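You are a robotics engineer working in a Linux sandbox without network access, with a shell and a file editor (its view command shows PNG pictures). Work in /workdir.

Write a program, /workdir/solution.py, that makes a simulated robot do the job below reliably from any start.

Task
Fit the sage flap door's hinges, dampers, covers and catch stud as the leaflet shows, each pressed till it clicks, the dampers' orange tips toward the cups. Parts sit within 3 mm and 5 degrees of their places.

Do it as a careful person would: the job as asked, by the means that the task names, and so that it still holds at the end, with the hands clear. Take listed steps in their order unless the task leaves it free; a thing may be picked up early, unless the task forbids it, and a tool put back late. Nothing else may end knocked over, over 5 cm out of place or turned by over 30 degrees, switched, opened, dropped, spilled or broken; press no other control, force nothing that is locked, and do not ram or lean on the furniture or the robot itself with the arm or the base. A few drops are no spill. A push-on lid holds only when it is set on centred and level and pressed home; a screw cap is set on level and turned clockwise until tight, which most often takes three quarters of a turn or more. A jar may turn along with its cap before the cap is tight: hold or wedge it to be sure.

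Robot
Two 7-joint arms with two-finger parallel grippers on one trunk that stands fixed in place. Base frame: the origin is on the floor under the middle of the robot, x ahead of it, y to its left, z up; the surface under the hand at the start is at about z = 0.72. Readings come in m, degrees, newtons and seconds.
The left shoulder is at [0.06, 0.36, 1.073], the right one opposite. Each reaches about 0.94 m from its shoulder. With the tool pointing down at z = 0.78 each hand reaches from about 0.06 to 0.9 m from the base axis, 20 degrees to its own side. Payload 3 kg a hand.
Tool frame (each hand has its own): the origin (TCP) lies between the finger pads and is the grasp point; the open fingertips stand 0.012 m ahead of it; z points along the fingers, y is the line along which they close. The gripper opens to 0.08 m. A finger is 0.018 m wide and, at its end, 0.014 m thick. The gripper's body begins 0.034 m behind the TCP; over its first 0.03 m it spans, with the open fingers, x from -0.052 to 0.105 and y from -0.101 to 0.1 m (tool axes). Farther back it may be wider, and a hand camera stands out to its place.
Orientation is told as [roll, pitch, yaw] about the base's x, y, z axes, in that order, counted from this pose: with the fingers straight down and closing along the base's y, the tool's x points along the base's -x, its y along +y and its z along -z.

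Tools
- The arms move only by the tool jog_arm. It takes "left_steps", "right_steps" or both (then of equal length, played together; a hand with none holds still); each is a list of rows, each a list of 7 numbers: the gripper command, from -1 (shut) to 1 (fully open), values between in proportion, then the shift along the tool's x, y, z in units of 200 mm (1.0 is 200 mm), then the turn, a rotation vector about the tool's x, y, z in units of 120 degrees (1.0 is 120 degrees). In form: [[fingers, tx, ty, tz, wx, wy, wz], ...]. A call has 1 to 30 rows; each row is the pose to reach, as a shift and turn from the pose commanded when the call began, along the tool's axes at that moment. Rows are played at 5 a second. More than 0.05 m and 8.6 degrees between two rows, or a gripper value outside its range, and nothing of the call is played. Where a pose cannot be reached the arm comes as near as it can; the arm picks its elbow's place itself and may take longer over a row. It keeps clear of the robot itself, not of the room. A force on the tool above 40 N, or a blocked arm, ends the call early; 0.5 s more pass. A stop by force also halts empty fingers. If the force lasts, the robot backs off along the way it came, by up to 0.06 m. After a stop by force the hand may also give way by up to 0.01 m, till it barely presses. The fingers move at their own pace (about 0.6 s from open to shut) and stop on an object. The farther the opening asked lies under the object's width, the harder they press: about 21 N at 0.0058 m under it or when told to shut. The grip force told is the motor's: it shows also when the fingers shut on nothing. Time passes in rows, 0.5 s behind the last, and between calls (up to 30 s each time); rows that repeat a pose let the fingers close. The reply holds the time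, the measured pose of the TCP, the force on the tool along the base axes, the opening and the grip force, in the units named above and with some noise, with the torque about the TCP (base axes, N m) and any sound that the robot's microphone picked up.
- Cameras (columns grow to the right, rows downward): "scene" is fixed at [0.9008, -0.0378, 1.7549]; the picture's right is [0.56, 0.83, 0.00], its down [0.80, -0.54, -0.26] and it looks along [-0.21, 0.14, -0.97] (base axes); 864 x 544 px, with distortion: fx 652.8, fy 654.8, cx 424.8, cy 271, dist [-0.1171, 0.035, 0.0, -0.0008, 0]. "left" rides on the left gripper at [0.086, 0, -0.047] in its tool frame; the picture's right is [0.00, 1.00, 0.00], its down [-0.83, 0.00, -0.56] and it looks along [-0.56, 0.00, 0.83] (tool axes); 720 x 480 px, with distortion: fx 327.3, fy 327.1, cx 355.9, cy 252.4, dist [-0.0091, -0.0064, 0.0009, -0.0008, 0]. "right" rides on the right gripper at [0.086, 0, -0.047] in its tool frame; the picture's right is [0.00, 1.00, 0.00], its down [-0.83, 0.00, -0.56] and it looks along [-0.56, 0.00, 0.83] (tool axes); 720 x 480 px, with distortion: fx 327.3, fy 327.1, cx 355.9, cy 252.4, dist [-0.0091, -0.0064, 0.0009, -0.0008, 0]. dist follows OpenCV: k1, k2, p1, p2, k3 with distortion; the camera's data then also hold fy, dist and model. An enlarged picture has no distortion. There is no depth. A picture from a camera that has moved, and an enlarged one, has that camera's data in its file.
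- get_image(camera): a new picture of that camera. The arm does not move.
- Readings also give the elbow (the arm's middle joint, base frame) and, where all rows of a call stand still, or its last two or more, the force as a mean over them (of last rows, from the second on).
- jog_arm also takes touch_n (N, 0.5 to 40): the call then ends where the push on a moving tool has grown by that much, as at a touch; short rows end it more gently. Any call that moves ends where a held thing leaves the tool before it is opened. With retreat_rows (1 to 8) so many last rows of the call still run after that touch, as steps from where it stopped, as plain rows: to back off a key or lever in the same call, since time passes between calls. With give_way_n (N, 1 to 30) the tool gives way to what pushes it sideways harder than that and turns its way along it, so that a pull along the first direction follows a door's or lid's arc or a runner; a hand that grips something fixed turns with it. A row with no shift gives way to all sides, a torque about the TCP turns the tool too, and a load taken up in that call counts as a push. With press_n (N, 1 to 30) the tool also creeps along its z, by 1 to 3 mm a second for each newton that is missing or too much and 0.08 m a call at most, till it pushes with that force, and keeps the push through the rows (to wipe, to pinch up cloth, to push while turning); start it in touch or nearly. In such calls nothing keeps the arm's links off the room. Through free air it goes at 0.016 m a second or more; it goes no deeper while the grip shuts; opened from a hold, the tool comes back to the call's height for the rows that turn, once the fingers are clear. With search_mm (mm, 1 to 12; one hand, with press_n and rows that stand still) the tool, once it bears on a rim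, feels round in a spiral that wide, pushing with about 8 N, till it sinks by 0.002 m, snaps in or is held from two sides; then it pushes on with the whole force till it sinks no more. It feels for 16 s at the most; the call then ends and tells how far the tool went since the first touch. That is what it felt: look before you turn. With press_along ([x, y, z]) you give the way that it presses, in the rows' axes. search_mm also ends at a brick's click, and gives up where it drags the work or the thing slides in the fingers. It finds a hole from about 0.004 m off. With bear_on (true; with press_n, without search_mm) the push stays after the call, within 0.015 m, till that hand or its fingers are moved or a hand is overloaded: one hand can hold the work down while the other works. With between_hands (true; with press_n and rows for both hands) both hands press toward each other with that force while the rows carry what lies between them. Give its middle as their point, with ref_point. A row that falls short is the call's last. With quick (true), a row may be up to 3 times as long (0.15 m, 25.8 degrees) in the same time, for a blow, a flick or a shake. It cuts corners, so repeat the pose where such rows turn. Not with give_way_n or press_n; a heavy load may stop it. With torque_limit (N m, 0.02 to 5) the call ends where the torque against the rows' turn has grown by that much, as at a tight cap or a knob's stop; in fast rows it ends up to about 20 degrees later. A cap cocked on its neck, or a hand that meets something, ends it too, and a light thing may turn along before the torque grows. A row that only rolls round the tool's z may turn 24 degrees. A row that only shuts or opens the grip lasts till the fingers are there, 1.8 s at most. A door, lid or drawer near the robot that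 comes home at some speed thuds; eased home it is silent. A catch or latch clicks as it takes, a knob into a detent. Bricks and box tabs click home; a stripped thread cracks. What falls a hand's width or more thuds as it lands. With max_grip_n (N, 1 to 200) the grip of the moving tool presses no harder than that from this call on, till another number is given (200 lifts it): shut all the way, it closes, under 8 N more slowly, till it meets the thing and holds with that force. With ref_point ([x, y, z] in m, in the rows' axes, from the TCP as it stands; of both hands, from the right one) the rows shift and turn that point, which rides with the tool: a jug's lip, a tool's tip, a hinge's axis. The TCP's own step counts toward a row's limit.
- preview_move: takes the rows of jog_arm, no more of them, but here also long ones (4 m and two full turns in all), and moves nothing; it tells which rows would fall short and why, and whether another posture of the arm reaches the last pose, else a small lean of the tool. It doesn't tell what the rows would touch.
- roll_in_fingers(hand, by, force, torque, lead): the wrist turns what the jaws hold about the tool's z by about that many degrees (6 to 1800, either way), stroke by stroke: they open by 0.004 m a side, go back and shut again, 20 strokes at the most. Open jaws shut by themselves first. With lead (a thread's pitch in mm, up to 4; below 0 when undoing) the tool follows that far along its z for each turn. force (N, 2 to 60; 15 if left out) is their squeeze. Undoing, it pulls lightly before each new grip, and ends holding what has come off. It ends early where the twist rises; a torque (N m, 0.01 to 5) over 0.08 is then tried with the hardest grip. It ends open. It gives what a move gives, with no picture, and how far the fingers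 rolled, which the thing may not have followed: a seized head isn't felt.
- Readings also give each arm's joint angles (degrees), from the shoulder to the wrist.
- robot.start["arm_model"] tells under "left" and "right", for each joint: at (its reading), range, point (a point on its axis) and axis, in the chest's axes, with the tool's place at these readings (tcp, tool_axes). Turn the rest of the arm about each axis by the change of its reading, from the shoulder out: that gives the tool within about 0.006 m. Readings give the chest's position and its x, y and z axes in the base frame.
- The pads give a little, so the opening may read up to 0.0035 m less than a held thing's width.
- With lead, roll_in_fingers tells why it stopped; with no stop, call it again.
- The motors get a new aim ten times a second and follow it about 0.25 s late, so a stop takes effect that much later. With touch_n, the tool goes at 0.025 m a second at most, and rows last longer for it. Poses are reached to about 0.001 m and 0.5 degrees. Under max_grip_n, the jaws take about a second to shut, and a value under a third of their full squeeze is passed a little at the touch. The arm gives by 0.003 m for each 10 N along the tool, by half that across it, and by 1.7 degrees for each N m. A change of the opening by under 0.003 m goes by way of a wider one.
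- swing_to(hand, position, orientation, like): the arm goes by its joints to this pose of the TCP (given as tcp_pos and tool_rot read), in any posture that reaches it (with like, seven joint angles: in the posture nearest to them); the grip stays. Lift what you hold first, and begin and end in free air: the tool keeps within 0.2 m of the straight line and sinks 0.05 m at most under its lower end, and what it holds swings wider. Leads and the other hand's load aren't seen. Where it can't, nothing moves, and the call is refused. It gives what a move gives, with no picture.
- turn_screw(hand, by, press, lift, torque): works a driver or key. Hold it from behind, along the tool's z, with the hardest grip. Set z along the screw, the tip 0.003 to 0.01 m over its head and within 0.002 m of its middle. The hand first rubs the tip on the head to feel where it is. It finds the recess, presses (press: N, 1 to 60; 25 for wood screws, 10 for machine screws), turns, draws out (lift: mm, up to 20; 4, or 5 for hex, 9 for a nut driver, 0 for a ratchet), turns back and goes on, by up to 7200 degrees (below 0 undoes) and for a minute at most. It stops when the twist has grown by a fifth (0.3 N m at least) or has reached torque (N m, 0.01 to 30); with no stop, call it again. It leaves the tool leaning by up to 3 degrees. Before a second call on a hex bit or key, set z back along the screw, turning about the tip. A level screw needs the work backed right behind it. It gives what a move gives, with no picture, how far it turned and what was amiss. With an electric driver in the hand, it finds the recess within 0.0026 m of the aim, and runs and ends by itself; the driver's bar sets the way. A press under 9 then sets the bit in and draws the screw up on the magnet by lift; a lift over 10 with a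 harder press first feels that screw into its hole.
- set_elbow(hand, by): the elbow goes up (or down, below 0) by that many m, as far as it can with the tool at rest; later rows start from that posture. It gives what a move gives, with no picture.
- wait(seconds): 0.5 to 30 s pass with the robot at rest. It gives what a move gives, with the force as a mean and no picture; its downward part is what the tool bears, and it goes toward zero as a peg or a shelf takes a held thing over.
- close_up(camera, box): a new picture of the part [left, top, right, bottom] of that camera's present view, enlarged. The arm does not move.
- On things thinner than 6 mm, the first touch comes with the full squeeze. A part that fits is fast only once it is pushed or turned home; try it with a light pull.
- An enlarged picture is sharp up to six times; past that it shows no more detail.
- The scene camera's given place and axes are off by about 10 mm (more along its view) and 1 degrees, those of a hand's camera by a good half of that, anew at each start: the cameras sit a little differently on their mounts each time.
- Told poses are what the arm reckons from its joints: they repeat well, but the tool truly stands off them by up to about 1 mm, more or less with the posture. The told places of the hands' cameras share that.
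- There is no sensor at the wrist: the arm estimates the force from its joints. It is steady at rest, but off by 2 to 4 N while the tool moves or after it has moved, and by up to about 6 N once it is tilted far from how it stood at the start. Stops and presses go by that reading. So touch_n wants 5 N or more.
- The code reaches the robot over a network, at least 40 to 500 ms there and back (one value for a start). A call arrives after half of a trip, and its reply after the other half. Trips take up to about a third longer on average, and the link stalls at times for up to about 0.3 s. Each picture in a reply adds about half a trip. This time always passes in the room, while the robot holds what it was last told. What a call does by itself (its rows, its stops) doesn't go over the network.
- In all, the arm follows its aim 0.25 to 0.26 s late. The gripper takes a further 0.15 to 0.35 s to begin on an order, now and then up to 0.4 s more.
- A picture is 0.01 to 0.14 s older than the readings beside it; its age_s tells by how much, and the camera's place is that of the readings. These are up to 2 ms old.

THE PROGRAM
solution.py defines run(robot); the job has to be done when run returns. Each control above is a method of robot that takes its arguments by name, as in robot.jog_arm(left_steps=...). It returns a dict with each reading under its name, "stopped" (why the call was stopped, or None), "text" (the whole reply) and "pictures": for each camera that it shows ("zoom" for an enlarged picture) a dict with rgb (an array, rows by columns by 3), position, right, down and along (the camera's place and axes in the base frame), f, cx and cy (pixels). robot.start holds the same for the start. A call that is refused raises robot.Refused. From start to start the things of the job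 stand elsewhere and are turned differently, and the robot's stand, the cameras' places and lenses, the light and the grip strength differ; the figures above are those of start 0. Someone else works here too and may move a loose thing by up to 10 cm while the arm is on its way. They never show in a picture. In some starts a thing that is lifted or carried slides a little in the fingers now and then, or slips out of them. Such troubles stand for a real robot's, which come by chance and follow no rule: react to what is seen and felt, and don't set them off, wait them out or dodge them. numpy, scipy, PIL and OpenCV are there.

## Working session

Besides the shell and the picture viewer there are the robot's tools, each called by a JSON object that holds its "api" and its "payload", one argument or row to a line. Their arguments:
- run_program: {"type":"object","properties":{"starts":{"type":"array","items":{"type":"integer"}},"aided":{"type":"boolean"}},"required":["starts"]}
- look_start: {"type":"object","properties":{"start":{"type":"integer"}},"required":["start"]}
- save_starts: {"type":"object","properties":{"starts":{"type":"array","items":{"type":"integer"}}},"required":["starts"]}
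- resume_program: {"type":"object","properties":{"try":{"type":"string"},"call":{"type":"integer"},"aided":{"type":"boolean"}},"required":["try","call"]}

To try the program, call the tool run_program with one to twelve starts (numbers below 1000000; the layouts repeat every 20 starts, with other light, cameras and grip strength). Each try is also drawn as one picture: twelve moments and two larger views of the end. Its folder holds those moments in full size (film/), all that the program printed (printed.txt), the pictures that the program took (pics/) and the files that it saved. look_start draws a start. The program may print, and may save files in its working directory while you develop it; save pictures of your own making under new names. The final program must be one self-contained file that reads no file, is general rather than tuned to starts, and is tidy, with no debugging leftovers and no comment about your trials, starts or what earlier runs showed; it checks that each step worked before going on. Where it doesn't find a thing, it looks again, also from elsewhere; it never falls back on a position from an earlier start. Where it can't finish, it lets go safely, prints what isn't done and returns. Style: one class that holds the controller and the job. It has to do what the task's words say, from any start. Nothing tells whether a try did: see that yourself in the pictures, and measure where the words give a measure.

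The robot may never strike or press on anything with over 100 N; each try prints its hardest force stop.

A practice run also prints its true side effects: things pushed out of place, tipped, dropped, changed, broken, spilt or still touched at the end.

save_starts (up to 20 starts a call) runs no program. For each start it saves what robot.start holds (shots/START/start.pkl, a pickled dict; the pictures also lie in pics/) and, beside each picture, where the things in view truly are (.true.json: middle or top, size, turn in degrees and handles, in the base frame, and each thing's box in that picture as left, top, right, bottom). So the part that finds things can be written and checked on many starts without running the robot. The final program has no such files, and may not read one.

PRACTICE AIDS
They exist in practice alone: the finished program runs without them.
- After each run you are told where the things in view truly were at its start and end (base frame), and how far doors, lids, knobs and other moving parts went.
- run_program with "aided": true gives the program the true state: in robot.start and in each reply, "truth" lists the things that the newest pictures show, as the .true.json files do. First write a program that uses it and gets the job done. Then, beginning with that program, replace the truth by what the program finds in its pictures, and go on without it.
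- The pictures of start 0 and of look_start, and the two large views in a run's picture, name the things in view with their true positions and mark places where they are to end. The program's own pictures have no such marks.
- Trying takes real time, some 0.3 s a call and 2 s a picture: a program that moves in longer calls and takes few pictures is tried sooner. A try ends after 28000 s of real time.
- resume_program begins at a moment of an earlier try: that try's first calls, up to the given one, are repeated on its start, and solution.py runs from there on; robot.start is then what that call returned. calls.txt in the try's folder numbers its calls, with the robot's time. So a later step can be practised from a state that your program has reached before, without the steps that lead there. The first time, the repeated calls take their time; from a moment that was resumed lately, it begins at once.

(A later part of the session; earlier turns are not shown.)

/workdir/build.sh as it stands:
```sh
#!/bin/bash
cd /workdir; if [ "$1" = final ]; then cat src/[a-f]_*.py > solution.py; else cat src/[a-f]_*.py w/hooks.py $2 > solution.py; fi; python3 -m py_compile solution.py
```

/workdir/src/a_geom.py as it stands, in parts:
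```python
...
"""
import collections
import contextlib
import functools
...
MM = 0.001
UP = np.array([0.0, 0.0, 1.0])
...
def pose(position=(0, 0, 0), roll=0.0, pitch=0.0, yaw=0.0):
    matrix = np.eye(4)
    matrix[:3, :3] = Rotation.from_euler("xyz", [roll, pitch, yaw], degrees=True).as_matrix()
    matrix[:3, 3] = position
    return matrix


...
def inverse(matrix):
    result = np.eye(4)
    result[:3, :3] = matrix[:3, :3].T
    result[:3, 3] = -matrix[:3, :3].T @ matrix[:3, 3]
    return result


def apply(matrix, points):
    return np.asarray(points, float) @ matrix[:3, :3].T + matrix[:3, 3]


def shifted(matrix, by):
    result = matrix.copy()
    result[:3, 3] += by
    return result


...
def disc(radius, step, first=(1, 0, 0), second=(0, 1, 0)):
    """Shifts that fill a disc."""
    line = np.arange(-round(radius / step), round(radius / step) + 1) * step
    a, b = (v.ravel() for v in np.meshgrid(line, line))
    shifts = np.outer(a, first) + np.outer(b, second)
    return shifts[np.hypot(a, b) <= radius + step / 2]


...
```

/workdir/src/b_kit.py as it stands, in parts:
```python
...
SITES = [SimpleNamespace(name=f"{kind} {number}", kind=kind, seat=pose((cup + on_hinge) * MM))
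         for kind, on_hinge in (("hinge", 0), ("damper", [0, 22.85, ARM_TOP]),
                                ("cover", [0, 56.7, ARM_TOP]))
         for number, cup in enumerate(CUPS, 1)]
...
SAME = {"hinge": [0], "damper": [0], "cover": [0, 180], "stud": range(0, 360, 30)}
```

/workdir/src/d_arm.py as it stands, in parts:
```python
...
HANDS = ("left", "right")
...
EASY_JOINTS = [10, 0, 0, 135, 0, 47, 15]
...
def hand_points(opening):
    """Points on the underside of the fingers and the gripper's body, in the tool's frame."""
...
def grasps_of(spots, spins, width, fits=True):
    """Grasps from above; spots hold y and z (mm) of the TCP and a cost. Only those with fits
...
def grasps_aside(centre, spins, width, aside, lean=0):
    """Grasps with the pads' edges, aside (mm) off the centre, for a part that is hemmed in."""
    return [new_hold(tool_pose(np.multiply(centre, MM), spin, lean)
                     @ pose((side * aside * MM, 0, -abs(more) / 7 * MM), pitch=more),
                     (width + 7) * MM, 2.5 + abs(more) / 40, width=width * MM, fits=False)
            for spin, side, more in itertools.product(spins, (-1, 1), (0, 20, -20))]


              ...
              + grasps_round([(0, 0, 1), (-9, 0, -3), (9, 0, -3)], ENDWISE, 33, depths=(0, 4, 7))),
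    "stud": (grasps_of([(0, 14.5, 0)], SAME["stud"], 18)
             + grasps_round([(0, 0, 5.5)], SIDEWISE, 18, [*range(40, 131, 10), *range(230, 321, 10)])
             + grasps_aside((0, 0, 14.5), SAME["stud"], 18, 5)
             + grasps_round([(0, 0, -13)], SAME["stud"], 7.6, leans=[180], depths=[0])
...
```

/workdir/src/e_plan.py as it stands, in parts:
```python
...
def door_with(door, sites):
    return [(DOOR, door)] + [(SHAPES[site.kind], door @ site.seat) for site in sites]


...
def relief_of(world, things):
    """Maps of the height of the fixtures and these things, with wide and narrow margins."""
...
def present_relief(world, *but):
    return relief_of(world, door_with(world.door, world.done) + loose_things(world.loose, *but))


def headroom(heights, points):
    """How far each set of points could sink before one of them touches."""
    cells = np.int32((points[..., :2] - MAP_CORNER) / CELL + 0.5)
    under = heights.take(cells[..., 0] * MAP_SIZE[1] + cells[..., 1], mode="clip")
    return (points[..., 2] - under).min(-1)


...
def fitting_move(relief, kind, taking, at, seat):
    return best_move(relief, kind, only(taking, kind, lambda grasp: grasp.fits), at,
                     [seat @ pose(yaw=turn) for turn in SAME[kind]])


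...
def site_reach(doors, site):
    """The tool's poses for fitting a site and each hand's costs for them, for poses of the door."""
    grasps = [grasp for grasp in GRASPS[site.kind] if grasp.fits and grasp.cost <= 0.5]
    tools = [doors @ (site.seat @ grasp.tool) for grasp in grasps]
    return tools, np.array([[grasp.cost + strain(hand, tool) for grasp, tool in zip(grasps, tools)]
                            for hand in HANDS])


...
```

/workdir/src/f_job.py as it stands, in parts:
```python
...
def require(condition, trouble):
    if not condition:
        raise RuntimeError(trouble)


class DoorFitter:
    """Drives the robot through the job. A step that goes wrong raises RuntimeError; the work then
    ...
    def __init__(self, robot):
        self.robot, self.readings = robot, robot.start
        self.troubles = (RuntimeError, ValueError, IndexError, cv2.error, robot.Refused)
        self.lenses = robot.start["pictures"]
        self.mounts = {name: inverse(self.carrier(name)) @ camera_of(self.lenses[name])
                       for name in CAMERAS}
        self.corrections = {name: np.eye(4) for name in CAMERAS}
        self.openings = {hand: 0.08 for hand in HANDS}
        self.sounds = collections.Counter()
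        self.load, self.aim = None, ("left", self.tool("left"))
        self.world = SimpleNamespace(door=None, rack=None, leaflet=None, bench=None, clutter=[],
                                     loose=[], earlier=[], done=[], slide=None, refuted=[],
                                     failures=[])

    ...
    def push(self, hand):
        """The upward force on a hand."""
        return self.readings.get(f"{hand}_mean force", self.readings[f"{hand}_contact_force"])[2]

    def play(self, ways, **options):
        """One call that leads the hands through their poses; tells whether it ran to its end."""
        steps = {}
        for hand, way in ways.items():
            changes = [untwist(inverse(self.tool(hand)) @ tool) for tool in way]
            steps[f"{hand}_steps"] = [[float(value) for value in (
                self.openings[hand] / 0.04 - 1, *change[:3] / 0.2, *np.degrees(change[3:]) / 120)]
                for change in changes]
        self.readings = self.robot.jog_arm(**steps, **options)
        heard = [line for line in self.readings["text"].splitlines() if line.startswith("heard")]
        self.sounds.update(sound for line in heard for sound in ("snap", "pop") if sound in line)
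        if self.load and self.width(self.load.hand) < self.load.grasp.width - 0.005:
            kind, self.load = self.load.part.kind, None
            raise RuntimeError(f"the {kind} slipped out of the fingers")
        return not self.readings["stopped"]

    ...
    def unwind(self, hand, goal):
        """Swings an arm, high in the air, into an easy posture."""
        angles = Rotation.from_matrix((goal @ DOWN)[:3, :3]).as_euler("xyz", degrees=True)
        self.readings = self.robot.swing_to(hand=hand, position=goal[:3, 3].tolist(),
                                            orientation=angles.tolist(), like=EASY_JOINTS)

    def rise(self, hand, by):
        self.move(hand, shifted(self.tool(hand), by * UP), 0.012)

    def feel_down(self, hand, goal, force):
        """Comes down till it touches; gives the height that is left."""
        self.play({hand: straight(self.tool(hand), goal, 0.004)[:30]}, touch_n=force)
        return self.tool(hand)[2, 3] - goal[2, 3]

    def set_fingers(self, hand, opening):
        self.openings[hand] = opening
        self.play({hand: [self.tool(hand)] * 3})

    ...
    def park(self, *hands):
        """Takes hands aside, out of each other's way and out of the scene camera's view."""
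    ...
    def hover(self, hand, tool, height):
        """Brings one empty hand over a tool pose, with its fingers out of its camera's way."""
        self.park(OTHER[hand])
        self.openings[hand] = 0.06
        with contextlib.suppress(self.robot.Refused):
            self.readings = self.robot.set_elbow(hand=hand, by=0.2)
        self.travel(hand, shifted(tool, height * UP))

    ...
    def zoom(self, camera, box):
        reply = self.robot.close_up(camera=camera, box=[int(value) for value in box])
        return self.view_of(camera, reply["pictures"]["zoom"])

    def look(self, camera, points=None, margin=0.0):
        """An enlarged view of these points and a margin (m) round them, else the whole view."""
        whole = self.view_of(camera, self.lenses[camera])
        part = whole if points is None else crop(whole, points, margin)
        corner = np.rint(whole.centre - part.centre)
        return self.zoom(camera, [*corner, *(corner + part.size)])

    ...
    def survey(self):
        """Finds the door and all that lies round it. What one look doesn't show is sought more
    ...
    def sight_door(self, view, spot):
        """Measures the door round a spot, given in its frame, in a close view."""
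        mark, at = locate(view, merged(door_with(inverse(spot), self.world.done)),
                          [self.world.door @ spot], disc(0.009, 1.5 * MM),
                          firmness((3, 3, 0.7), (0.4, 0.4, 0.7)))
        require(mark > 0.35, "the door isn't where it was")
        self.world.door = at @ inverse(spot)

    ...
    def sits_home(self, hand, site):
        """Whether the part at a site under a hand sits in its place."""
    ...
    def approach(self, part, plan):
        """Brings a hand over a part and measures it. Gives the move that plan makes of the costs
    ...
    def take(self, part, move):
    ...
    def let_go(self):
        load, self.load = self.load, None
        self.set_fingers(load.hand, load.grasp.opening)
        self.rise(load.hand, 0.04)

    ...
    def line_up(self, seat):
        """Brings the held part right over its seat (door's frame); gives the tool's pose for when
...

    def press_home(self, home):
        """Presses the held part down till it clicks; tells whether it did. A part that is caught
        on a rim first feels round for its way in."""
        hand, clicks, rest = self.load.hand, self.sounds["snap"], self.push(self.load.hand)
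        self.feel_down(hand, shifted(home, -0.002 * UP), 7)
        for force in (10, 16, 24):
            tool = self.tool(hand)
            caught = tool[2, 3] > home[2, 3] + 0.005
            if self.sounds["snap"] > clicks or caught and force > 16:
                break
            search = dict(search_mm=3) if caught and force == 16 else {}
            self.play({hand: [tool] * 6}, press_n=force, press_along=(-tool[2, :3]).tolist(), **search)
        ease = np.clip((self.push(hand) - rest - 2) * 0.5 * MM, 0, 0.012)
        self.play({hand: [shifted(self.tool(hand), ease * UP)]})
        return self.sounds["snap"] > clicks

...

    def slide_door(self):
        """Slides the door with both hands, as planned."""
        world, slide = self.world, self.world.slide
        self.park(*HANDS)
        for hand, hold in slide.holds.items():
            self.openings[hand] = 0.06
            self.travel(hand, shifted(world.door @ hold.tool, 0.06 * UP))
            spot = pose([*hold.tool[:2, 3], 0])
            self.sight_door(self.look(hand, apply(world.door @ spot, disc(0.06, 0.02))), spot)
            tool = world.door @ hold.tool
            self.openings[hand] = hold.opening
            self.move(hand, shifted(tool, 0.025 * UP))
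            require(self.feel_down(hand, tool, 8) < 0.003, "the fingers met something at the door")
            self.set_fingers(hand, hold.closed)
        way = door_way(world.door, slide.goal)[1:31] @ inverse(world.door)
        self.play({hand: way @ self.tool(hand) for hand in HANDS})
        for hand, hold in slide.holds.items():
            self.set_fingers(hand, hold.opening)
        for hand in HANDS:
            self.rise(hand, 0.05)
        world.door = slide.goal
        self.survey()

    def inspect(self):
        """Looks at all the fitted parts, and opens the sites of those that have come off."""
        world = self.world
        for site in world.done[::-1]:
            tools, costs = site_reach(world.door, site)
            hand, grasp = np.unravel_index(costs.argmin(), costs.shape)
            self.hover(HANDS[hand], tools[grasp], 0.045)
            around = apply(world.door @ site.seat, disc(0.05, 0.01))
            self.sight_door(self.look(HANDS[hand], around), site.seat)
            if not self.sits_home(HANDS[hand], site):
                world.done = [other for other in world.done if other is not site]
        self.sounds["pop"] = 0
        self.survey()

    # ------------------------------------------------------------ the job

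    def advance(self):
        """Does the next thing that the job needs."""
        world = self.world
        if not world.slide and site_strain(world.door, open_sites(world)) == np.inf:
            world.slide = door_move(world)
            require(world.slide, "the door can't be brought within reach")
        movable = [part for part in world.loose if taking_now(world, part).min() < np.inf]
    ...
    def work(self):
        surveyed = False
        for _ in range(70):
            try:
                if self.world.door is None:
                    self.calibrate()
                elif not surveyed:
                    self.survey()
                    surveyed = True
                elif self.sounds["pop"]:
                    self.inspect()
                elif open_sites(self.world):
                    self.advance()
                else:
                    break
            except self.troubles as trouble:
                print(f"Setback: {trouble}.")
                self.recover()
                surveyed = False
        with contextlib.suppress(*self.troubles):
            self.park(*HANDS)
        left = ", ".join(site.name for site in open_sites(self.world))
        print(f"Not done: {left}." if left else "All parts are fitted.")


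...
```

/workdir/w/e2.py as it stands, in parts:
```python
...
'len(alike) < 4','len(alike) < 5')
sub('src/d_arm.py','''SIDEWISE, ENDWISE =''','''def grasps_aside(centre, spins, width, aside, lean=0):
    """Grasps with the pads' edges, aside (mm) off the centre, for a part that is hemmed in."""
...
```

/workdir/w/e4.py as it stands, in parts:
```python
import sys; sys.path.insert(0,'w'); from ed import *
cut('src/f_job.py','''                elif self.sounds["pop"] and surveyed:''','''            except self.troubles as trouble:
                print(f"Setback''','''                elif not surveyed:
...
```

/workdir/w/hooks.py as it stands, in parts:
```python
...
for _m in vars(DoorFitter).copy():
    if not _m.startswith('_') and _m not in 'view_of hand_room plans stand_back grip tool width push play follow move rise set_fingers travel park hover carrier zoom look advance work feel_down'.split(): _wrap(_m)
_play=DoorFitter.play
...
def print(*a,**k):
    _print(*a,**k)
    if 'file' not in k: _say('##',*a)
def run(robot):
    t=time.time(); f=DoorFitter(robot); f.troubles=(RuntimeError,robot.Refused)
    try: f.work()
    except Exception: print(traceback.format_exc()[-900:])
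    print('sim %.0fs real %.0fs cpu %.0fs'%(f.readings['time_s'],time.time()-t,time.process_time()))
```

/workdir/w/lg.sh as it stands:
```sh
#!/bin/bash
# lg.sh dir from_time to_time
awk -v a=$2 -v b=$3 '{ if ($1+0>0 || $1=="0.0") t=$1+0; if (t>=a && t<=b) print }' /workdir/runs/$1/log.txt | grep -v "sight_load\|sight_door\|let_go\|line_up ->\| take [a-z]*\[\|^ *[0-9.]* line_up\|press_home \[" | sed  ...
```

View /workdir/w/a.png

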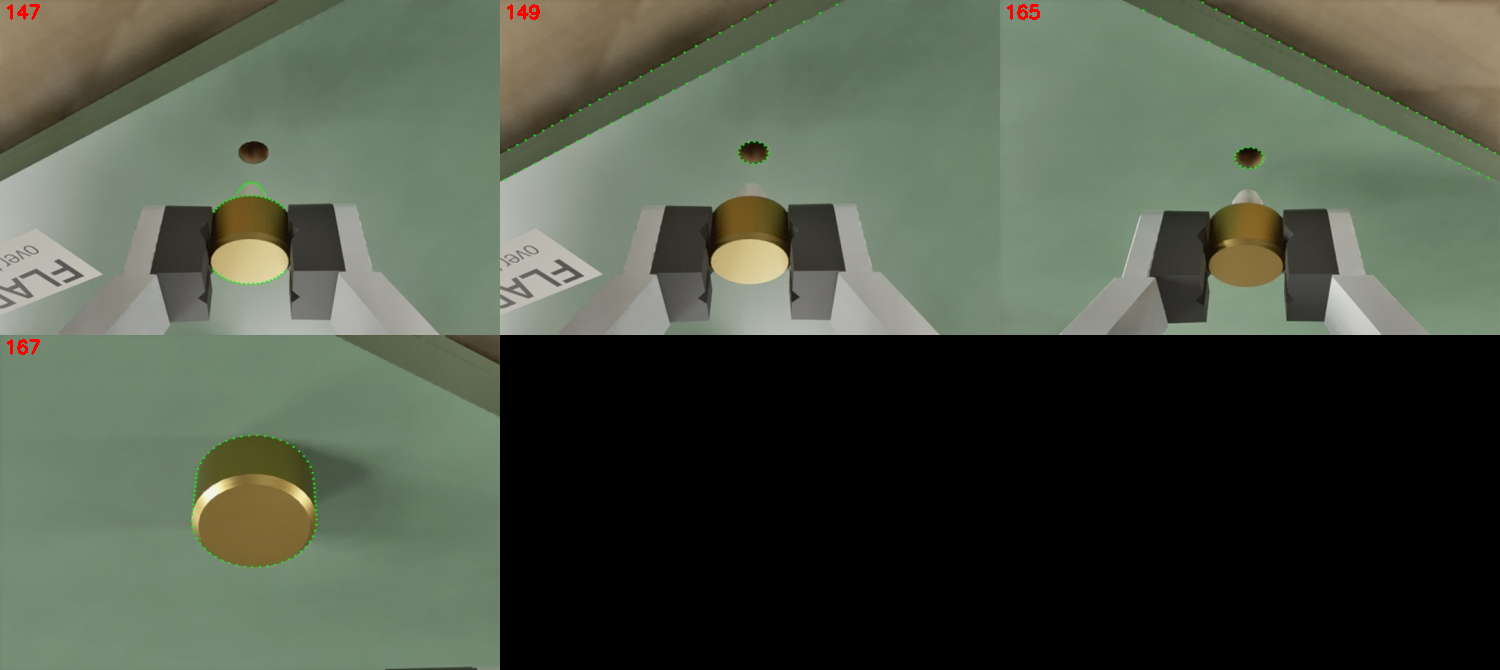

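```bash
cd /workdir && cat > w/e5.py <<'EOF'
import sys; sys.path.insert(0,'w'); from ed import *
sub('src/d_arm.py','grasps_of([(0, 14.5, 0)], SAME["stud"], 18)','grasps_of([(0, 16, 0)], SAME["stud"], 18)','grasps_aside((0, 0, 14.5), SAME','grasps_aside((0, 0, 16), SAME')
sub('src/a_geom.py','import collections\n','')
sub('src/f_job.py','''        self.sounds = collections.Counter()
''','''        self.clicks = 0  # the parts heard to snap in, less those heard to pop out
''','''    def play(self, ways, **options):''','''    def heed(self, reply):
        """Counts the clicks that a reply tells of, and hands it on."""
        for line in reply["text"].splitlines():
            if line.startswith("heard"):
                self.clicks += line.count("snap") - line.count("pop")
        return reply

    def play(self, ways, **options):''','''        self.readings = self.robot.jog_arm(**steps, **options)
        heard = [line for line in self.readings["text"].splitlines() if line.startswith("heard")]
        self.sounds.update(sound for line in heard for sound in ("snap", "pop") if sound in line)
''','''        self.readings = self.heed(self.robot.jog_arm(**steps, **options))
''','''        self.readings = self.robot.swing_to(hand=hand, position=goal[:3, 3].tolist(),
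                                            orientation=angles.tolist(), like=EASY_JOINTS)''','''        self.readings = self.heed(self.robot.swing_to(
            hand=hand, position=goal[:3, 3].tolist(), orientation=angles.tolist(), like=EASY_JOINTS))''',
'self.readings = self.robot.set_elbow(hand=hand, by=0.2)','self.readings = self.heed(self.robot.set_elbow(hand=hand, by=0.2))',
'reply = self.robot.close_up(camera=camera, box=[int(value) for value in box])','reply = self.heed(self.robot.close_up(camera=camera, box=[int(value) for value in box]))',
'elif self.sounds["pop"]:','elif self.clicks < len(self.world.done):')
cut('src/f_job.py','    def press_home(self, home):','    def slide_door(self):','''    def press_home(self, hand, home):
        """Presses down till it clicks; tells whether it did, or at least got down to that pose.
        A held part that is caught on a rim feels round for its way in."""
        clicks, rest = self.clicks, self.push(hand)
        self.feel_down(hand, shifted(home, -0.002 * UP), 7)
        for force in (10, 15):
            if self.clicks <= clicks:
                tool = self.tool(hand)
                caught = self.load and force > 10 and tool[2, 3] > home[2, 3] + 0.005
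                self.play({hand: [tool] * 6}, press_n=force, press_along=(-tool[2, :3]).tolist(),
                          **(dict(search_mm=3) if caught else {}))
        ease = np.clip((self.push(hand) - rest - 2) * 0.5 * MM, 0, 0.012)
        self.play({hand: [shifted(self.tool(hand), ease * UP)]})
        return self.clicks > clicks or self.tool(hand)[2, 3] < home[2, 3] + 0.002

    def press_on(self, hand, site):
        """Presses with the shut fingers on the part that sits at a site right under them."""
        world, tool = self.world, self.tool(hand)
        heights = relief_of(world, door_with(world.door, world.done + [site])).narrow
        self.set_fingers(hand, 0.002)
        self.press_home(hand, shifted(tool, -headroom(heights, apply(tool, hand_points(0))) * UP))
        self.openings[hand] = 0.03
        self.move(hand, tool, 0.008)

    def fit_part(self, part, site):
        """Takes a part and presses it into its site."""
        world = self.world
        move = self.approach(part, lambda taking: fitting_move(
            present_relief(world, part), part.kind, taking, part.at, world.door @ site.seat))
        if not move:
            return
        self.take(part, move)
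        seat, clicks = inverse(world.door) @ move.target, self.clicks
        for _ in range(3):
            if self.press_home(move.hand, self.line_up(seat)):
                break
            self.rise(move.hand, 0.025)
        else:
            raise RuntimeError(f"{site.name} doesn't go in")
        self.let_go()
        if self.clicks <= clicks:
            self.press_on(move.hand, site)
        require(self.clicks > clicks, f"{site.name} doesn't click")
        require(self.sits_home(move.hand, site), f"{site.name} isn't in its place")
        world.done.append(site)

''')
cut('src/f_job.py','    def inspect(self):','    # ------------------------------------------------------------ the job','''    def inspect(self):
        """Seeks what was heard to come loose: presses the fitted parts again, the latest first,
        and opens the sites of those that are out of place."""
        world = self.world
        for site in world.done[::-1]:
            if self.clicks < len(world.done):
                tools, costs = site_reach(world.door, site)
                hand, grasp = np.unravel_index(costs.argmin(), costs.shape)
                self.hover(HANDS[hand], tools[grasp], 0.045)
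                around = apply(world.door @ site.seat, disc(0.05, 0.01))
                self.sight_door(self.look(HANDS[hand], around), site.seat)
                if self.sits_home(HANDS[hand], site):
                    self.press_on(HANDS[hand], site)
                else:
                    world.done = [other for other in world.done if other is not site]
        self.clicks = len(world.done)
        self.survey()

''')
sub('w/hooks.py',"'view_of hand_room","'heed view_of hand_room")
EOF
python3 w/e5.py; cat > w/x6.py <<'EOF'
def run(robot):
    f=DoorFitter.__new__(DoorFitter); f.robot=robot; f.readings=robot.wait(seconds=0.5); f.troubles=(RuntimeError,robot.Refused)
    f.openings={h:0.06 for h in HANDS}; f.clicks=0; f.load=None
    f.world=w=SimpleNamespace(door=pose((0.6639,-0.0169,0.7408),yaw=-72.9),rack=None,leaflet=None,bench=np.zeros((3,2)),clutter=[],loose=[],done=list(SITES),failures=[],slide=None)
    for site in SITES[::-1]:
        tools,costs=site_reach(w.door,site); hand,grasp=np.unravel_index(costs.argmin(),costs.shape)
        f.hover(HANDS[hand],tools[grasp],0.045); f.press_on(HANDS[hand],site); print(site.name,f.clicks)
    f.park(*HANDS)
EOF
./build.sh dev w/x6.py
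```

```text
(no output)
```

{"api": "resume_program", "payload": {
  "try": "027_start167",
  "call": 578
}}

```text
start 167: the program ran to its end; ended at 1358 s after 92 calls; force stops 0; side effects: none; picture: runs/028_start167/film.png
truly, at the start (base frame, m): sage flap door middle [0.695, 0.046, 0.731], turned -46.0 degrees; press-in hinge middle [0.464, 0.188, 0.746], turned -45.0 degrees; soft-close damper middle [0.434, 0.262, 0.731], turned -99.0 degrees; arm cover middle [0.568, -0.003, 0.727], turned 48.0 degrees; press-in hinge middle [0.556, 0.28, 0.746], turned -45.0 degrees; soft-close damper middle [0.591, -0.063, 0.731], turned -3.0 degrees; arm cover middle [0.686, -0.198, 0.727], turned -175.0 degrees; catch stud middle [0.522, 0.023, 0.73], turned -81.0 degrees; flap door leaflet middle [0.892, 0.295, 0.794], turned -46.0 degrees
truly, at the end (base frame, m): sage flap door middle [0.664, -0.017, 0.731], turned -73.0 degrees; press-in hinge middle [0.725, 0.122, 0.749], turned -73.0 degrees; soft-close damper middle [0.78, -0.102, 0.768], turned -72.0 degrees; arm cover middle [0.75, 0.13, 0.762], turned -73.0 degrees; press-in hinge middle [0.793, -0.097, 0.749], turned -73.0 degrees; soft-close damper middle [0.712, 0.118, 0.768], turned -73.0 degrees; arm cover middle [0.818, -0.09, 0.762], turned -73.0 degrees; catch stud middle [0.605, -0.036, 0.741], turned -94.0 degrees
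stud 1
cover 2 1
cover 1 1
damper 2 1
damper 1 1
hinge 2 1
hinge 1 1
```

```bash
cd /workdir; grep "play" runs/028_start167/log.txt | sed 's/  */ /g' | cut -c1-170 | head -30; w/lg.sh 027_start181 440 560 150 | grep -v "fit o\|^ \[\|parked\|unwind"; echo; w/lg.sh 027_start181 620 790 150 | grep -v "fit o\|^ \[\|parked\|unwind"
```

```text
1176.0 play right 11 {'touch_n': 7} left [0.1 0.5 2.4] 0.1deg z 764.2 F [-2.4, 0.5, -0.9] w 0.0029 heard: snap stopped in row 11 (right hand): the force on the tool chang
1187.1 play right 10 {'touch_n': 7} left [0.6 0.4 4.1] 0.1deg z 784.5 F [0.6, -0.7, 0.0] w 0.0029 stopped in row 10 (right hand): the force on the tool change
1188.8 play right 6 {'press_n': 10} left [ 0.2 0.1 -0.2] 0.2deg z 784.3 F [-3.78, -2.17, 9.19] w 0.0029
1190.6 play right 6 {'press_n': 15} left [ 0.3 0.2 -0.1] 0.2deg z 784.2 F [-5.1, -2.93, 14.24] w 0.0029
1191.4 play right 1 {} left [-0.1 -0.1 -6.9] 0.2deg z 784.4 F [1.2, -0.6, 4.4] w 0.0029 J [17.1, 61.2, 3.4, 72.2, -7.4, 27.0, 6.9]
1218.8 play left 9 {'touch_n': 7} left [0.5 0.4 3.6] 0.0deg z 781.8 F [0.0, -1.6, 2.5] w 0.0019 stopped in row 9 (left hand): the force on the tool changed 
1220.6 play left 6 {'press_n': 10} left [ 0.2 -0.1 -0.2] 0.1deg z 781.6 F [-2.81, -0.28, 8.93] w 0.0016
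1222.3 play left 6 {'press_n': 15} left [0.2 0. 0. ] 0.1deg z 781.6 F [-2.87, 0.74, 14.16] w 0.0016
1223.1 play left 1 {} left [ 0. -0.1 -5.6] 0.1deg z 781.7 F [1.6, -0.9, 6.0] w 0.0016 J [18.6, 54.0, -0.3, 79.4, 0.2, 46.7, 35.7]
1249.9 play right 8 {'touch_n': 7} left [-0.4 -0.1 3.9] 0.1deg z 793.7 F [-1.5, 0.0, -1.3] w 0.0026 stopped in row 8 (right hand): the force on the tool changed
1251.7 play right 6 {'press_n': 10} left [ 0.2 0.1 -0.1] 0.1deg z 793.6 F [-7.15, -1.29, 8.87] w 0.0026
1253.5 play right 6 {'press_n': 15} left [0.2 0.1 0. ] 0.0deg z 793.6 F [-9.66, -2.16, 14.2] w 0.0026
1254.3 play right 1 {} left [ 0. 0. -7.4] 0.1deg z 793.7 F [-0.7, -0.2, 2.2] w 0.0026 J [19.2, 56.2, 0.7, 76.2, -1.7, 37.5, 3.8]
1282.0 play left 8 {'touch_n': 7} left [ 0.6 -0.7 3.3] 0.0deg z 791.7 F [1.4, -1.3, -1.5] w 0.0016 stopped in row 8 (left hand): the force on the tool changed 
1283.8 play left 6 {'press_n': 10} left [-0.1 0. -0.1] 0.1deg z 791.6 F [-1.28, 0.7, 9.36] w 0.0016
1285.6 play left 6 {'press_n': 15} left [0.3 0.1 0. ] 0.0deg z 791.6 F [-3.65, 1.9, 14.45] w 0.0016
1286.4 play left 1 {} left [-0.1 0. -6.5] 0.0deg z 791.6 F [1.3, -0.3, 4.2] w 0.0016 J [19.4, 48.1, 0.8, 88.9, -1.0, 42.9, 37.6]
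1312.4 play right 5 {'touch_n': 7} left [-0.1 -0.1 4. ] 0.1deg z 793.8 F [0.2, 1.0, 0.2] w 0.0029 stopped in row 5 (right hand): the force on the tool changed
1314.2 play right 6 {'press_n': 10} left [ 0.1 0.1 -0.1] 0.2deg z 793.7 F [-4.42, -0.79, 8.8] w 0.0029
1316.0 play right 6 {'press_n': 15} left [ 0.1 0. -0.1] 0.0deg z 793.6 F [-6.78, -3.01, 13.94] w 0.0029
1316.8 play right 1 {} left [ 0.1 0. -6.5] 0.1deg z 793.7 F [-2.4, -1.6, 4.3] w 0.0029 J [19.3, 55.0, 0.6, 78.6, -1.4, 36.5, 3.8]
1342.2 play left 5 {'touch_n': 7} left [ 0.4 -0.1 3.2] 0.0deg z 791.6 F [-1.7, -1.2, 2.4] w 0.0026 stopped in row 5 (left hand): the force on the tool changed 
1343.9 play left 6 {'press_n': 10} left [ 0.1 -0.3 -0.1] 0.1deg z 791.5 F [-4.91, -0.07, 9.4] w 0.0026
1345.7 play left 6 {'press_n': 15} left [ 0.1 -0.3 0.2] 0.0deg z 791.7 F [-7.38, 0.59, 14.6] w 0.0026
1346.5 play left 1 {} left [-0.1 0. -5.2] 0.1deg z 791.7 F [-2.2, -2.4, 5.8] w 0.0026 J [19.1, 47.1, 1.4, 90.8, -1.5, 41.9, 38.2]
 451.6 sight_part left damper[299.9 32.7 728.7 | -0.1 -0.3 84.8]
 451.6 approach -> left cost 0.2 grasp [0.0 0.0 10.0 | 0.0 0.0 90.0] open 36
 456.9 play left 9 {'touch_n': 8} left [ 0.1 0.3 -0.4] 0.4deg z 738.2 F [0.3, -1.3, -0.2] w 0.0367
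 458.9 play left 3 {} left [0.2 0.1 0.2] 0.0deg z 738.4 F [0.41, -1.26, -0.29] w 0.0238
 469.4 play left 14 {} left [-41.3 -3.9 -1.9] 23.5deg z 806.6 F [-0.5, 0.7, -2.1] w 0.0 stopped in row 11 (left hand): the held thing left the tool; t
 469.4 ## Setback: the damper slipped out of the fingers.
 469.4 recover
 469.4 back_off left
 473.6 survey
 485.2 seen stud[250.9 64.5 730.1 | -0.3 0.2 -0.0] 0.64
 485.2 seen cover[330.8 -318.0 730.7 | -1.6 1.1 -60.7] 0.63
 485.2 seen cover[374.0 69.9 731.7 | 1.7 1.2 -147.9] 0.62
 485.2 seen damper[508.7 -9.4 749.4 | -0.1 -0.1 -143.8] 0.54
 485.2 study damper[508.7 -9.4 749.4 | -0.1 -0.1 -143.8]
 512.9 study -> True
 512.9 parts o067_survey 7s door [510.4 -116.4 740.8 | 0.0 0.0 -90.8] clutter 1 loose 4
 512.9 fit_part damper[507.8 -8.6 749.4 | -0.9 -0.3 -143.1] damper 1
 512.9 approach damper[507.8 -8.6 749.4 | -0.9 -0.3 -143.1] 
 526.1 sight_part right damper[507.8 -8.6 749.4 | -0.9 -0.3 -143.1]
 526.1 approach -> right cost 0.0 grasp [0.0 0.0 10.0 | 0.0 0.0 -90.0] open 36
 531.5 play right 9 {'touch_n': 8} left [-0. 0.2 -0.1] 0.3deg z 759.1 F [0.6, -0.3, -1.1] w 0.0359
 533.5 play right 3 {} left [0. 0. 0.1] 0.0deg z 759.2 F [0.2, -0.41, -0.83] w 0.0238
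 536.9 play right 3 {} left [-0.3 -0.2 0.1] 0.1deg z 809.2 F [0.3, 1.1, -0.3] w 0.0238
 539.7 held [0.9 0.2 9.3 | -178.6 -0.1 89.9]
 544.4 held [0.9 0.2 9.2 | -178.6 -0.2 89.9]
 549.4 play right 5 {'touch_n': 7} left [0.4 0.3 2.8] 0.2deg z 774.2 F [-0.4, -1.4, 4.4] w 0.0238 heard: snap
 550.5 press_home -> True
 554.7 sits_home right damper 1
 554.7 sits_home -> True
 554.7 fit_part cover[331.5 -318.1 730.9 | -2.6 1.6 -60.7] cover 2
 554.7 approach cover[331.5 -318.1 730.9 | -2.6 1.6 -60.7] 

 630.2 sight_part left cover[372.8 70.5 730.8 | 0.3 -6.5 31.7]
 630.2 ## Setback: the cover isn't where it was seen.
 630.2 recover
 630.2 back_off left
 635.5 survey
 645.5 seen stud[250.3 65.0 728.4 | -0.5 1.1 -0.0] 0.65
 645.5 seen cover[301.5 43.6 731.7 | -0.9 -1.2 -0.4] 0.63
 645.5 study cover[301.5 43.6 731.7 | -0.9 -1.2 -0.4]
 670.5 study -> True
 670.5 parts o097_survey 5s door [510.3 -116.2 740.8 | 0.0 0.0 -90.8] clutter 1 loose 2
 670.5 fit_part cover[300.8 42.9 730.0 | 1.0 -0.1 -1.4] cover 1
 670.5 approach cover[300.8 42.9 730.0 | 1.0 -0.1 -1.4] 
 678.9 sight_part left cover[300.8 42.9 730.0 | 1.0 -0.1 -1.4]
 678.9 approach -> left cost 0.1 grasp [0.0 0.0 5.0 | 0.0 0.0 -90.0] open 36
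 684.9 play left 9 {'touch_n': 8} left [-0.4 0.4 0. ] 0.2deg z 735.4 F [-1.3, -1.4, -1.0] w 0.0367
 686.9 play left 3 {} left [-0.1 -0.3 0. ] 0.5deg z 735.4 F [-1.17, -1.35, -1.41] w 0.0238
 690.4 ## Setback: the cover slipped out of the fingers.
 690.4 recover
 690.4 back_off left
 694.7 survey
 705.3 seen stud[250.3 65.0 728.4 | -0.5 1.1 0.0] 0.64
 705.3 seen cover[305.7 44.6 731.7 | -1.7 -0.4 2.3] 0.64
 705.3 study cover[305.7 44.6 731.7 | -1.7 -0.4 2.3]
 731.8 study -> True
 731.8 parts o103_survey 5s door [510.3 -116.2 740.8 | 0.0 0.0 -90.8] clutter 1 loose 2
 731.8 fit_part cover[304.9 43.9 730.6 | 0.6 2.2 -178.2] cover 1
 731.8 approach cover[304.9 43.9 730.6 | 0.6 2.2 -178.2] 
 744.6 sight_part left cover[304.9 43.9 730.6 | 0.6 2.2 -178.2]
 744.6 approach -> left cost 0.0 grasp [0.0 0.0 5.0 | 0.0 0.0 90.0] open 36
 750.2 play left 9 {'touch_n': 8} left [ 0.6 -0.1 -0.2] 0.1deg z 735.4 F [-0.2, 0.3, 0.6] w 0.0367
 752.2 play left 3 {} left [-0.3 -0.1 0. ] 0.0deg z 735.4 F [-0.33, -0.23, 0.09] w 0.0238
 760.9 held [0.7 0.1 4.2 | 179.5 0.4 -89.8]
 765.7 held [0.8 0.2 4.2 | 179.5 0.6 -89.7]
 771.5 play left 5 {'touch_n': 7} left [-0.7 0.1 2.5] 0.3deg z 769.1 F [-1.3, -0.5, -0.3] w 0.0238 heard: snap TOUCH
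 772.6 press_home -> True
 776.5 sits_home left cover 1
 776.5 sits_home -> True
 776.5 fit_part stud[250.0 63.8 728.3 | -0.2 0.9 0.0] stud
 776.5 approach stud[250.0 63.8 728.3 | -0.2 0.9 0.0] 
 786.3 sight_part left stud[250.0 63.8 728.3 | -0.2 0.9 0.0]
 786.3 approach -> left cost -0.2 grasp [0.0 0.0 14.5 | 0.0 0.0 -120.0] open 30
```

```bash
cd /workdir && sed -i "s/print('sim %.0fs real %.0fs cpu %.0fs'%(f.readings\['time_s'\],time.time()-t,time.process_time()))/print('clicks',f.clicks,'real %.0fs cpu %.0fs'%(time.time()-t,time.process_time()))/" w/hooks.py && tail -4 w/hooks.py && ./build.sh
```

```text
    t=time.time(); f=DoorFitter(robot); f.troubles=(RuntimeError,robot.Refused)
    try: f.work()
    except Exception: print(traceback.format_exc()[-900:])
    print('clicks',f.clicks,'real %.0fs cpu %.0fs'%(time.time()-t,time.process_time()))
```

{"api": "run_program", "payload": {
  "starts": [180,182,183,184,185,186,188,189]
}}

```text
start 180: the program ran to its end; ended at 753 s after 369 calls; force stops 0; side effects: none; picture: runs/029_start180/film.png
truly, at the start (base frame, m): sage flap door middle [0.725, 0.0, 0.731], turned -41.0 degrees; press-in hinge middle [0.464, 0.117, 0.746], turned -45.0 degrees; soft-close damper middle [0.555, -0.079, 0.731], turned -133.0 degrees; arm cover middle [0.451, -0.039, 0.727], turned -19.0 degrees; press-in hinge middle [0.556, 0.209, 0.746], turned -45.0 degrees; soft-close damper middle [0.584, -0.149, 0.731], turned -127.0 degrees; arm cover middle [0.76, -0.252, 0.727], turned -15.0 degrees; catch stud middle [0.347, 0.055, 0.73], turned -108.0 degrees
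truly, at the end (base frame, m): sage flap door middle [0.69, -0.03, 0.731], turned -67.0 degrees; press-in hinge middle [0.737, 0.115, 0.749], turned -67.0 degrees; soft-close damper middle [0.724, 0.11, 0.768], turned -67.0 degrees; arm cover middle [0.761, 0.125, 0.762], turned -67.0 degrees; press-in hinge middle [0.826, -0.097, 0.749], turned -67.0 degrees; soft-close damper middle [0.814, -0.102, 0.768], turned -67.0 degrees; arm cover middle [0.851, -0.086, 0.762], turned 113.0 degrees; catch stud middle [0.633, -0.054, 0.741], turned -113.0 degrees
All parts are fitted.
clicks 7 real 596s cpu 108s

start 182: the program ran to its end; ended at 626 s after 314 calls; force stops 0; side effects: none; picture: runs/029_start182/film.png
truly, at the start (base frame, m): sage flap door middle [0.702, -0.058, 0.731], turned -43.0 degrees; press-in hinge middle [0.383, -0.032, 0.733], turned 50.0 degrees; soft-close damper middle [0.678, -0.306, 0.731], turned 38.0 degrees; arm cover middle [0.553, -0.161, 0.727], turned -14.0 degrees; press-in hinge middle [0.52, 0.174, 0.746], turned -45.0 degrees; soft-close damper middle [0.753, -0.294, 0.731], turned -149.0 degrees; arm cover middle [0.48, -0.019, 0.729], turned 137.0 degrees; catch stud middle [0.54, -0.075, 0.73], turned -161.0 degrees; flap door leaflet middle [0.823, 0.238, 0.794], turned -41.0 degrees
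truly, at the end (base frame, m): sage flap door middle [0.672, -0.059, 0.731], turned -66.0 degrees; press-in hinge middle [0.809, -0.124, 0.749], turned -66.0 degrees; soft-close damper middle [0.704, 0.081, 0.768], turned -66.0 degrees; arm cover middle [0.833, -0.114, 0.762], turned -66.0 degrees; press-in hinge middle [0.717, 0.086, 0.749], turned -66.0 degrees; soft-close damper middle [0.797, -0.13, 0.768], turned -67.0 degrees; arm cover middle [0.741, 0.097, 0.762], turned 113.0 degrees; catch stud middle [0.615, -0.084, 0.741], turned -168.0 degrees
All parts are fitted.
clicks 7 real 569s cpu 133s

start 183: the program ran to its end; ended at 677 s after 347 calls; force stops 0; side effects: none; picture: runs/029_start183/film.png
truly, at the start (base frame, m): sage flap door middle [0.634, -0.02, 0.731], turned -37.0 degrees; press-in hinge middle [0.393, 0.117, 0.746], turned -45.0 degrees; soft-close damper middle [0.287, 0.048, 0.731], turned -165.0 degrees; arm cover middle [0.484, -0.123, 0.727], turned 47.0 degrees; press-in hinge middle [0.485, 0.209, 0.746], turned -45.0 degrees; soft-close damper middle [0.434, -0.076, 0.731], turned -2.0 degrees; arm cover middle [0.618, -0.243, 0.727], turned 67.0 degrees; catch stud middle [0.522, -0.159, 0.73], turned 15.0 degrees; flap door leaflet middle [0.867, 0.235, 0.794], turned -42.0 degrees
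truly, at the end (base frame, m): sage flap door middle [0.634, -0.02, 0.731], turned -37.0 degrees; press-in hinge middle [0.602, 0.129, 0.749], turned -37.0 degrees; soft-close damper middle [0.777, -0.021, 0.768], turned -37.0 degrees; arm cover middle [0.618, 0.15, 0.762], turned -37.0 degrees; press-in hinge middle [0.785, -0.01, 0.749], turned -37.0 degrees; soft-close damper middle [0.594, 0.118, 0.768], turned -37.0 degrees; arm cover middle [0.801, 0.011, 0.762], turned 143.0 degrees; catch stud middle [0.596, -0.069, 0.741], turned 8.0 degrees
Setback: the damper slipped out of the fingers.
All parts are fitted.
clicks 7 real 554s cpu 92s

start 184: the program ran to its end; ended at 599 s after 280 calls; force stops 0; side effects: none; picture: runs/029_start184/film.png
truly, at the start (base frame, m): sage flap door middle [0.621, 0.02, 0.731], turned -42.0 degrees; press-in hinge middle [0.313, 0.065, 0.738], turned 4.0 degrees; soft-close damper middle [0.457, -0.031, 0.731], turned 175.0 degrees; arm cover middle [0.419, -0.071, 0.727], turned -116.0 degrees; press-in hinge middle [0.45, 0.244, 0.746], turned -45.0 degrees; soft-close damper middle [0.541, -0.124, 0.731], turned 6.0 degrees; arm cover middle [0.585, -0.208, 0.727], turned -2.0 degrees; catch stud middle [0.473, -0.092, 0.73], turned 7.0 degrees; flap door leaflet middle [0.815, 0.252, 0.794], turned -48.0 degrees
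truly, at the end (base frame, m): sage flap door middle [0.621, 0.02, 0.731], turned -42.0 degrees; press-in hinge middle [0.772, 0.016, 0.749], turned -42.0 degrees; soft-close damper middle [0.763, 0.006, 0.768], turned -42.0 degrees; arm cover middle [0.62, 0.19, 0.762], turned -42.0 degrees; press-in hinge middle [0.602, 0.17, 0.749], turned -42.0 degrees; soft-close damper middle [0.593, 0.16, 0.768], turned -42.0 degrees; arm cover middle [0.79, 0.035, 0.762], turned -42.0 degrees; catch stud middle [0.579, -0.026, 0.741], turned -5.0 degrees
All parts are fitted.
clicks 7 real 480s cpu 77s

start 185: the program ran to its end; ended at 958 s after 474 calls; force stops 0; side effects: none; picture: runs/029_start185/film.png
truly, at the start (base frame, m): sage flap door middle [0.775, -0.061, 0.731], turned -53.0 degrees; press-in hinge middle [0.545, -0.078, 0.733], turned 48.0 degrees; soft-close damper middle [0.355, 0.059, 0.731], turned 71.0 degrees; arm cover middle [0.431, -0.006, 0.727], turned -149.0 degrees; press-in hinge middle [0.607, 0.162, 0.735], turned 5.0 degrees; soft-close damper middle [0.507, 0.003, 0.731], turned 150.0 degrees; arm cover middle [0.587, -0.181, 0.727], turned 44.0 degrees; catch stud middle [0.426, 0.237, 0.73], turned 158.0 degrees
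truly, at the end (base frame, m): sage flap door middle [0.707, -0.084, 0.731], turned -75.0 degrees; press-in hinge middle [0.833, -0.17, 0.749], turned -75.0 degrees; soft-close damper middle [0.819, -0.174, 0.768], turned -75.0 degrees; arm cover middle [0.858, -0.163, 0.762], turned -75.0 degrees; press-in hinge middle [0.774, 0.052, 0.749], turned -75.0 degrees; soft-close damper middle [0.761, 0.049, 0.768], turned -75.0 degrees; arm cover middle [0.799, 0.059, 0.762], turned 105.0 degrees; catch stud middle [0.647, -0.1, 0.741], turned 52.0 degrees
Setback: the hinge isn't where it was seen.
All parts are fitted.
clicks 7 real 857s cpu 244s

start 186: the program ran to its end; ended at 574 s after 315 calls; force stops 0; side effects: none; picture: runs/029_start186/film.png
truly, at the start (base frame, m): sage flap door middle [0.667, -0.066, 0.731], turned 146.0 degrees; press-in hinge middle [0.438, 0.2, 0.738], turned -122.0 degrees; soft-close damper middle [0.425, -0.079, 0.731], turned 93.0 degrees; arm cover middle [0.424, 0.02, 0.727], turned 174.0 degrees; press-in hinge middle [0.512, 0.29, 0.733], turned 70.0 degrees; soft-close damper middle [0.52, -0.182, 0.731], turned 25.0 degrees; arm cover middle [0.578, -0.23, 0.727], turned -29.0 degrees; catch stud middle [0.266, 0.037, 0.73], turned -80.0 degrees
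truly, at the end (base frame, m): sage flap door middle [0.667, -0.066, 0.731], turned 146.0 degrees; press-in hinge middle [0.517, -0.084, 0.749], turned 146.0 degrees; soft-close damper middle [0.524, -0.073, 0.768], turned 146.0 degrees; arm cover middle [0.502, -0.106, 0.762], turned 146.0 degrees; press-in hinge middle [0.707, -0.213, 0.749], turned 146.0 degrees; soft-close damper middle [0.715, -0.201, 0.768], turned 146.0 degrees; arm cover middle [0.693, -0.235, 0.762], turned -34.0 degrees; catch stud middle [0.702, -0.015, 0.741], turned -132.0 degrees
All parts are fitted.
clicks 7 real 487s cpu 87s

start 188: the program ran to its end; ended at 533 s after 256 calls; force stops 0; side effects: none; picture: runs/029_start188/film.png
truly, at the start (base frame, m): sage flap door middle [0.646, 0.141, 0.731], turned -48.0 degrees; press-in hinge middle [0.393, 0.259, 0.746], turned -45.0 degrees; soft-close damper middle [0.455, 0.131, 0.731], turned 109.0 degrees; arm cover middle [0.391, 0.119, 0.727], turned -128.0 degrees; press-in hinge middle [0.485, 0.351, 0.746], turned -45.0 degrees; soft-close damper middle [0.29, 0.181, 0.731], turned -171.0 degrees; arm cover middle [0.497, 0.072, 0.727], turned -6.0 degrees; catch stud middle [0.576, 0.424, 0.73], turned -126.0 degrees
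truly, at the end (base frame, m): sage flap door middle [0.646, 0.141, 0.731], turned -48.0 degrees; press-in hinge middle [0.642, 0.293, 0.749], turned -48.0 degrees; soft-close damper middle [0.632, 0.283, 0.768], turned -48.0 degrees; arm cover middle [0.816, 0.139, 0.762], turned -48.0 degrees; press-in hinge middle [0.797, 0.122, 0.749], turned -48.0 degrees; soft-close damper middle [0.787, 0.113, 0.768], turned -48.0 degrees; arm cover middle [0.662, 0.31, 0.762], turned -48.0 degrees; catch stud middle [0.6, 0.099, 0.741], turned -114.0 degrees
All parts are fitted.
clicks 7 real 455s cpu 77s

start 189: the program ran to its end; ended at 502 s after 279 calls; force stops 0; side effects: none; picture: runs/029_start189/film.png
truly, at the start (base frame, m): sage flap door middle [0.536, -0.164, 0.731], turned -100.0 degrees; press-in hinge middle [0.461, 0.105, 0.746], turned -90.0 degrees; soft-close damper middle [0.352, 0.042, 0.731], turned 162.0 degrees; arm cover middle [0.352, -0.422, 0.727], turned 72.0 degrees; press-in hinge middle [0.572, 0.132, 0.738], turned -172.0 degrees; soft-close damper middle [0.341, -0.128, 0.731], turned -104.0 degrees; arm cover middle [0.356, -0.063, 0.727], turned -140.0 degrees; catch stud middle [0.374, -0.199, 0.73], turned -104.0 degrees; surge cartridge middle [0.585, -0.545, 0.732], turned -90.0 degrees; yellow socket breaker middle [0.714, -0.555, 0.761], turned -90.0 degrees; green earth bar middle [0.573, -0.63, 0.731], turned -90.0 degrees; green light breaker middle [0.714, -0.605, 0.761], turned -90.0 degrees; black leakage switch middle [0.825, -0.49, 0.761], turned -90.0 degrees; busbar comb middle [0.628, -0.665, 0.735], turned -90.0 degrees
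truly, at the end (base frame, m): sage flap door middle [0.536, -0.164, 0.731], turned -99.0 degrees; press-in hinge middle [0.615, -0.294, 0.749], turned -99.0 degrees; soft-close damper middle [0.64, -0.065, 0.768], turned -100.0 degrees; arm cover middle [0.641, -0.298, 0.762], turned 81.0 degrees; press-in hinge middle [0.653, -0.067, 0.749], turned -99.0 degrees; soft-close damper middle [0.602, -0.291, 0.768], turned -100.0 degrees; arm cover middle [0.679, -0.071, 0.762], turned -100.0 degrees; catch stud middle [0.475, -0.154, 0.741], turned -113.0 degrees
All parts are fitted.
clicks 7 real 449s cpu 78s
```

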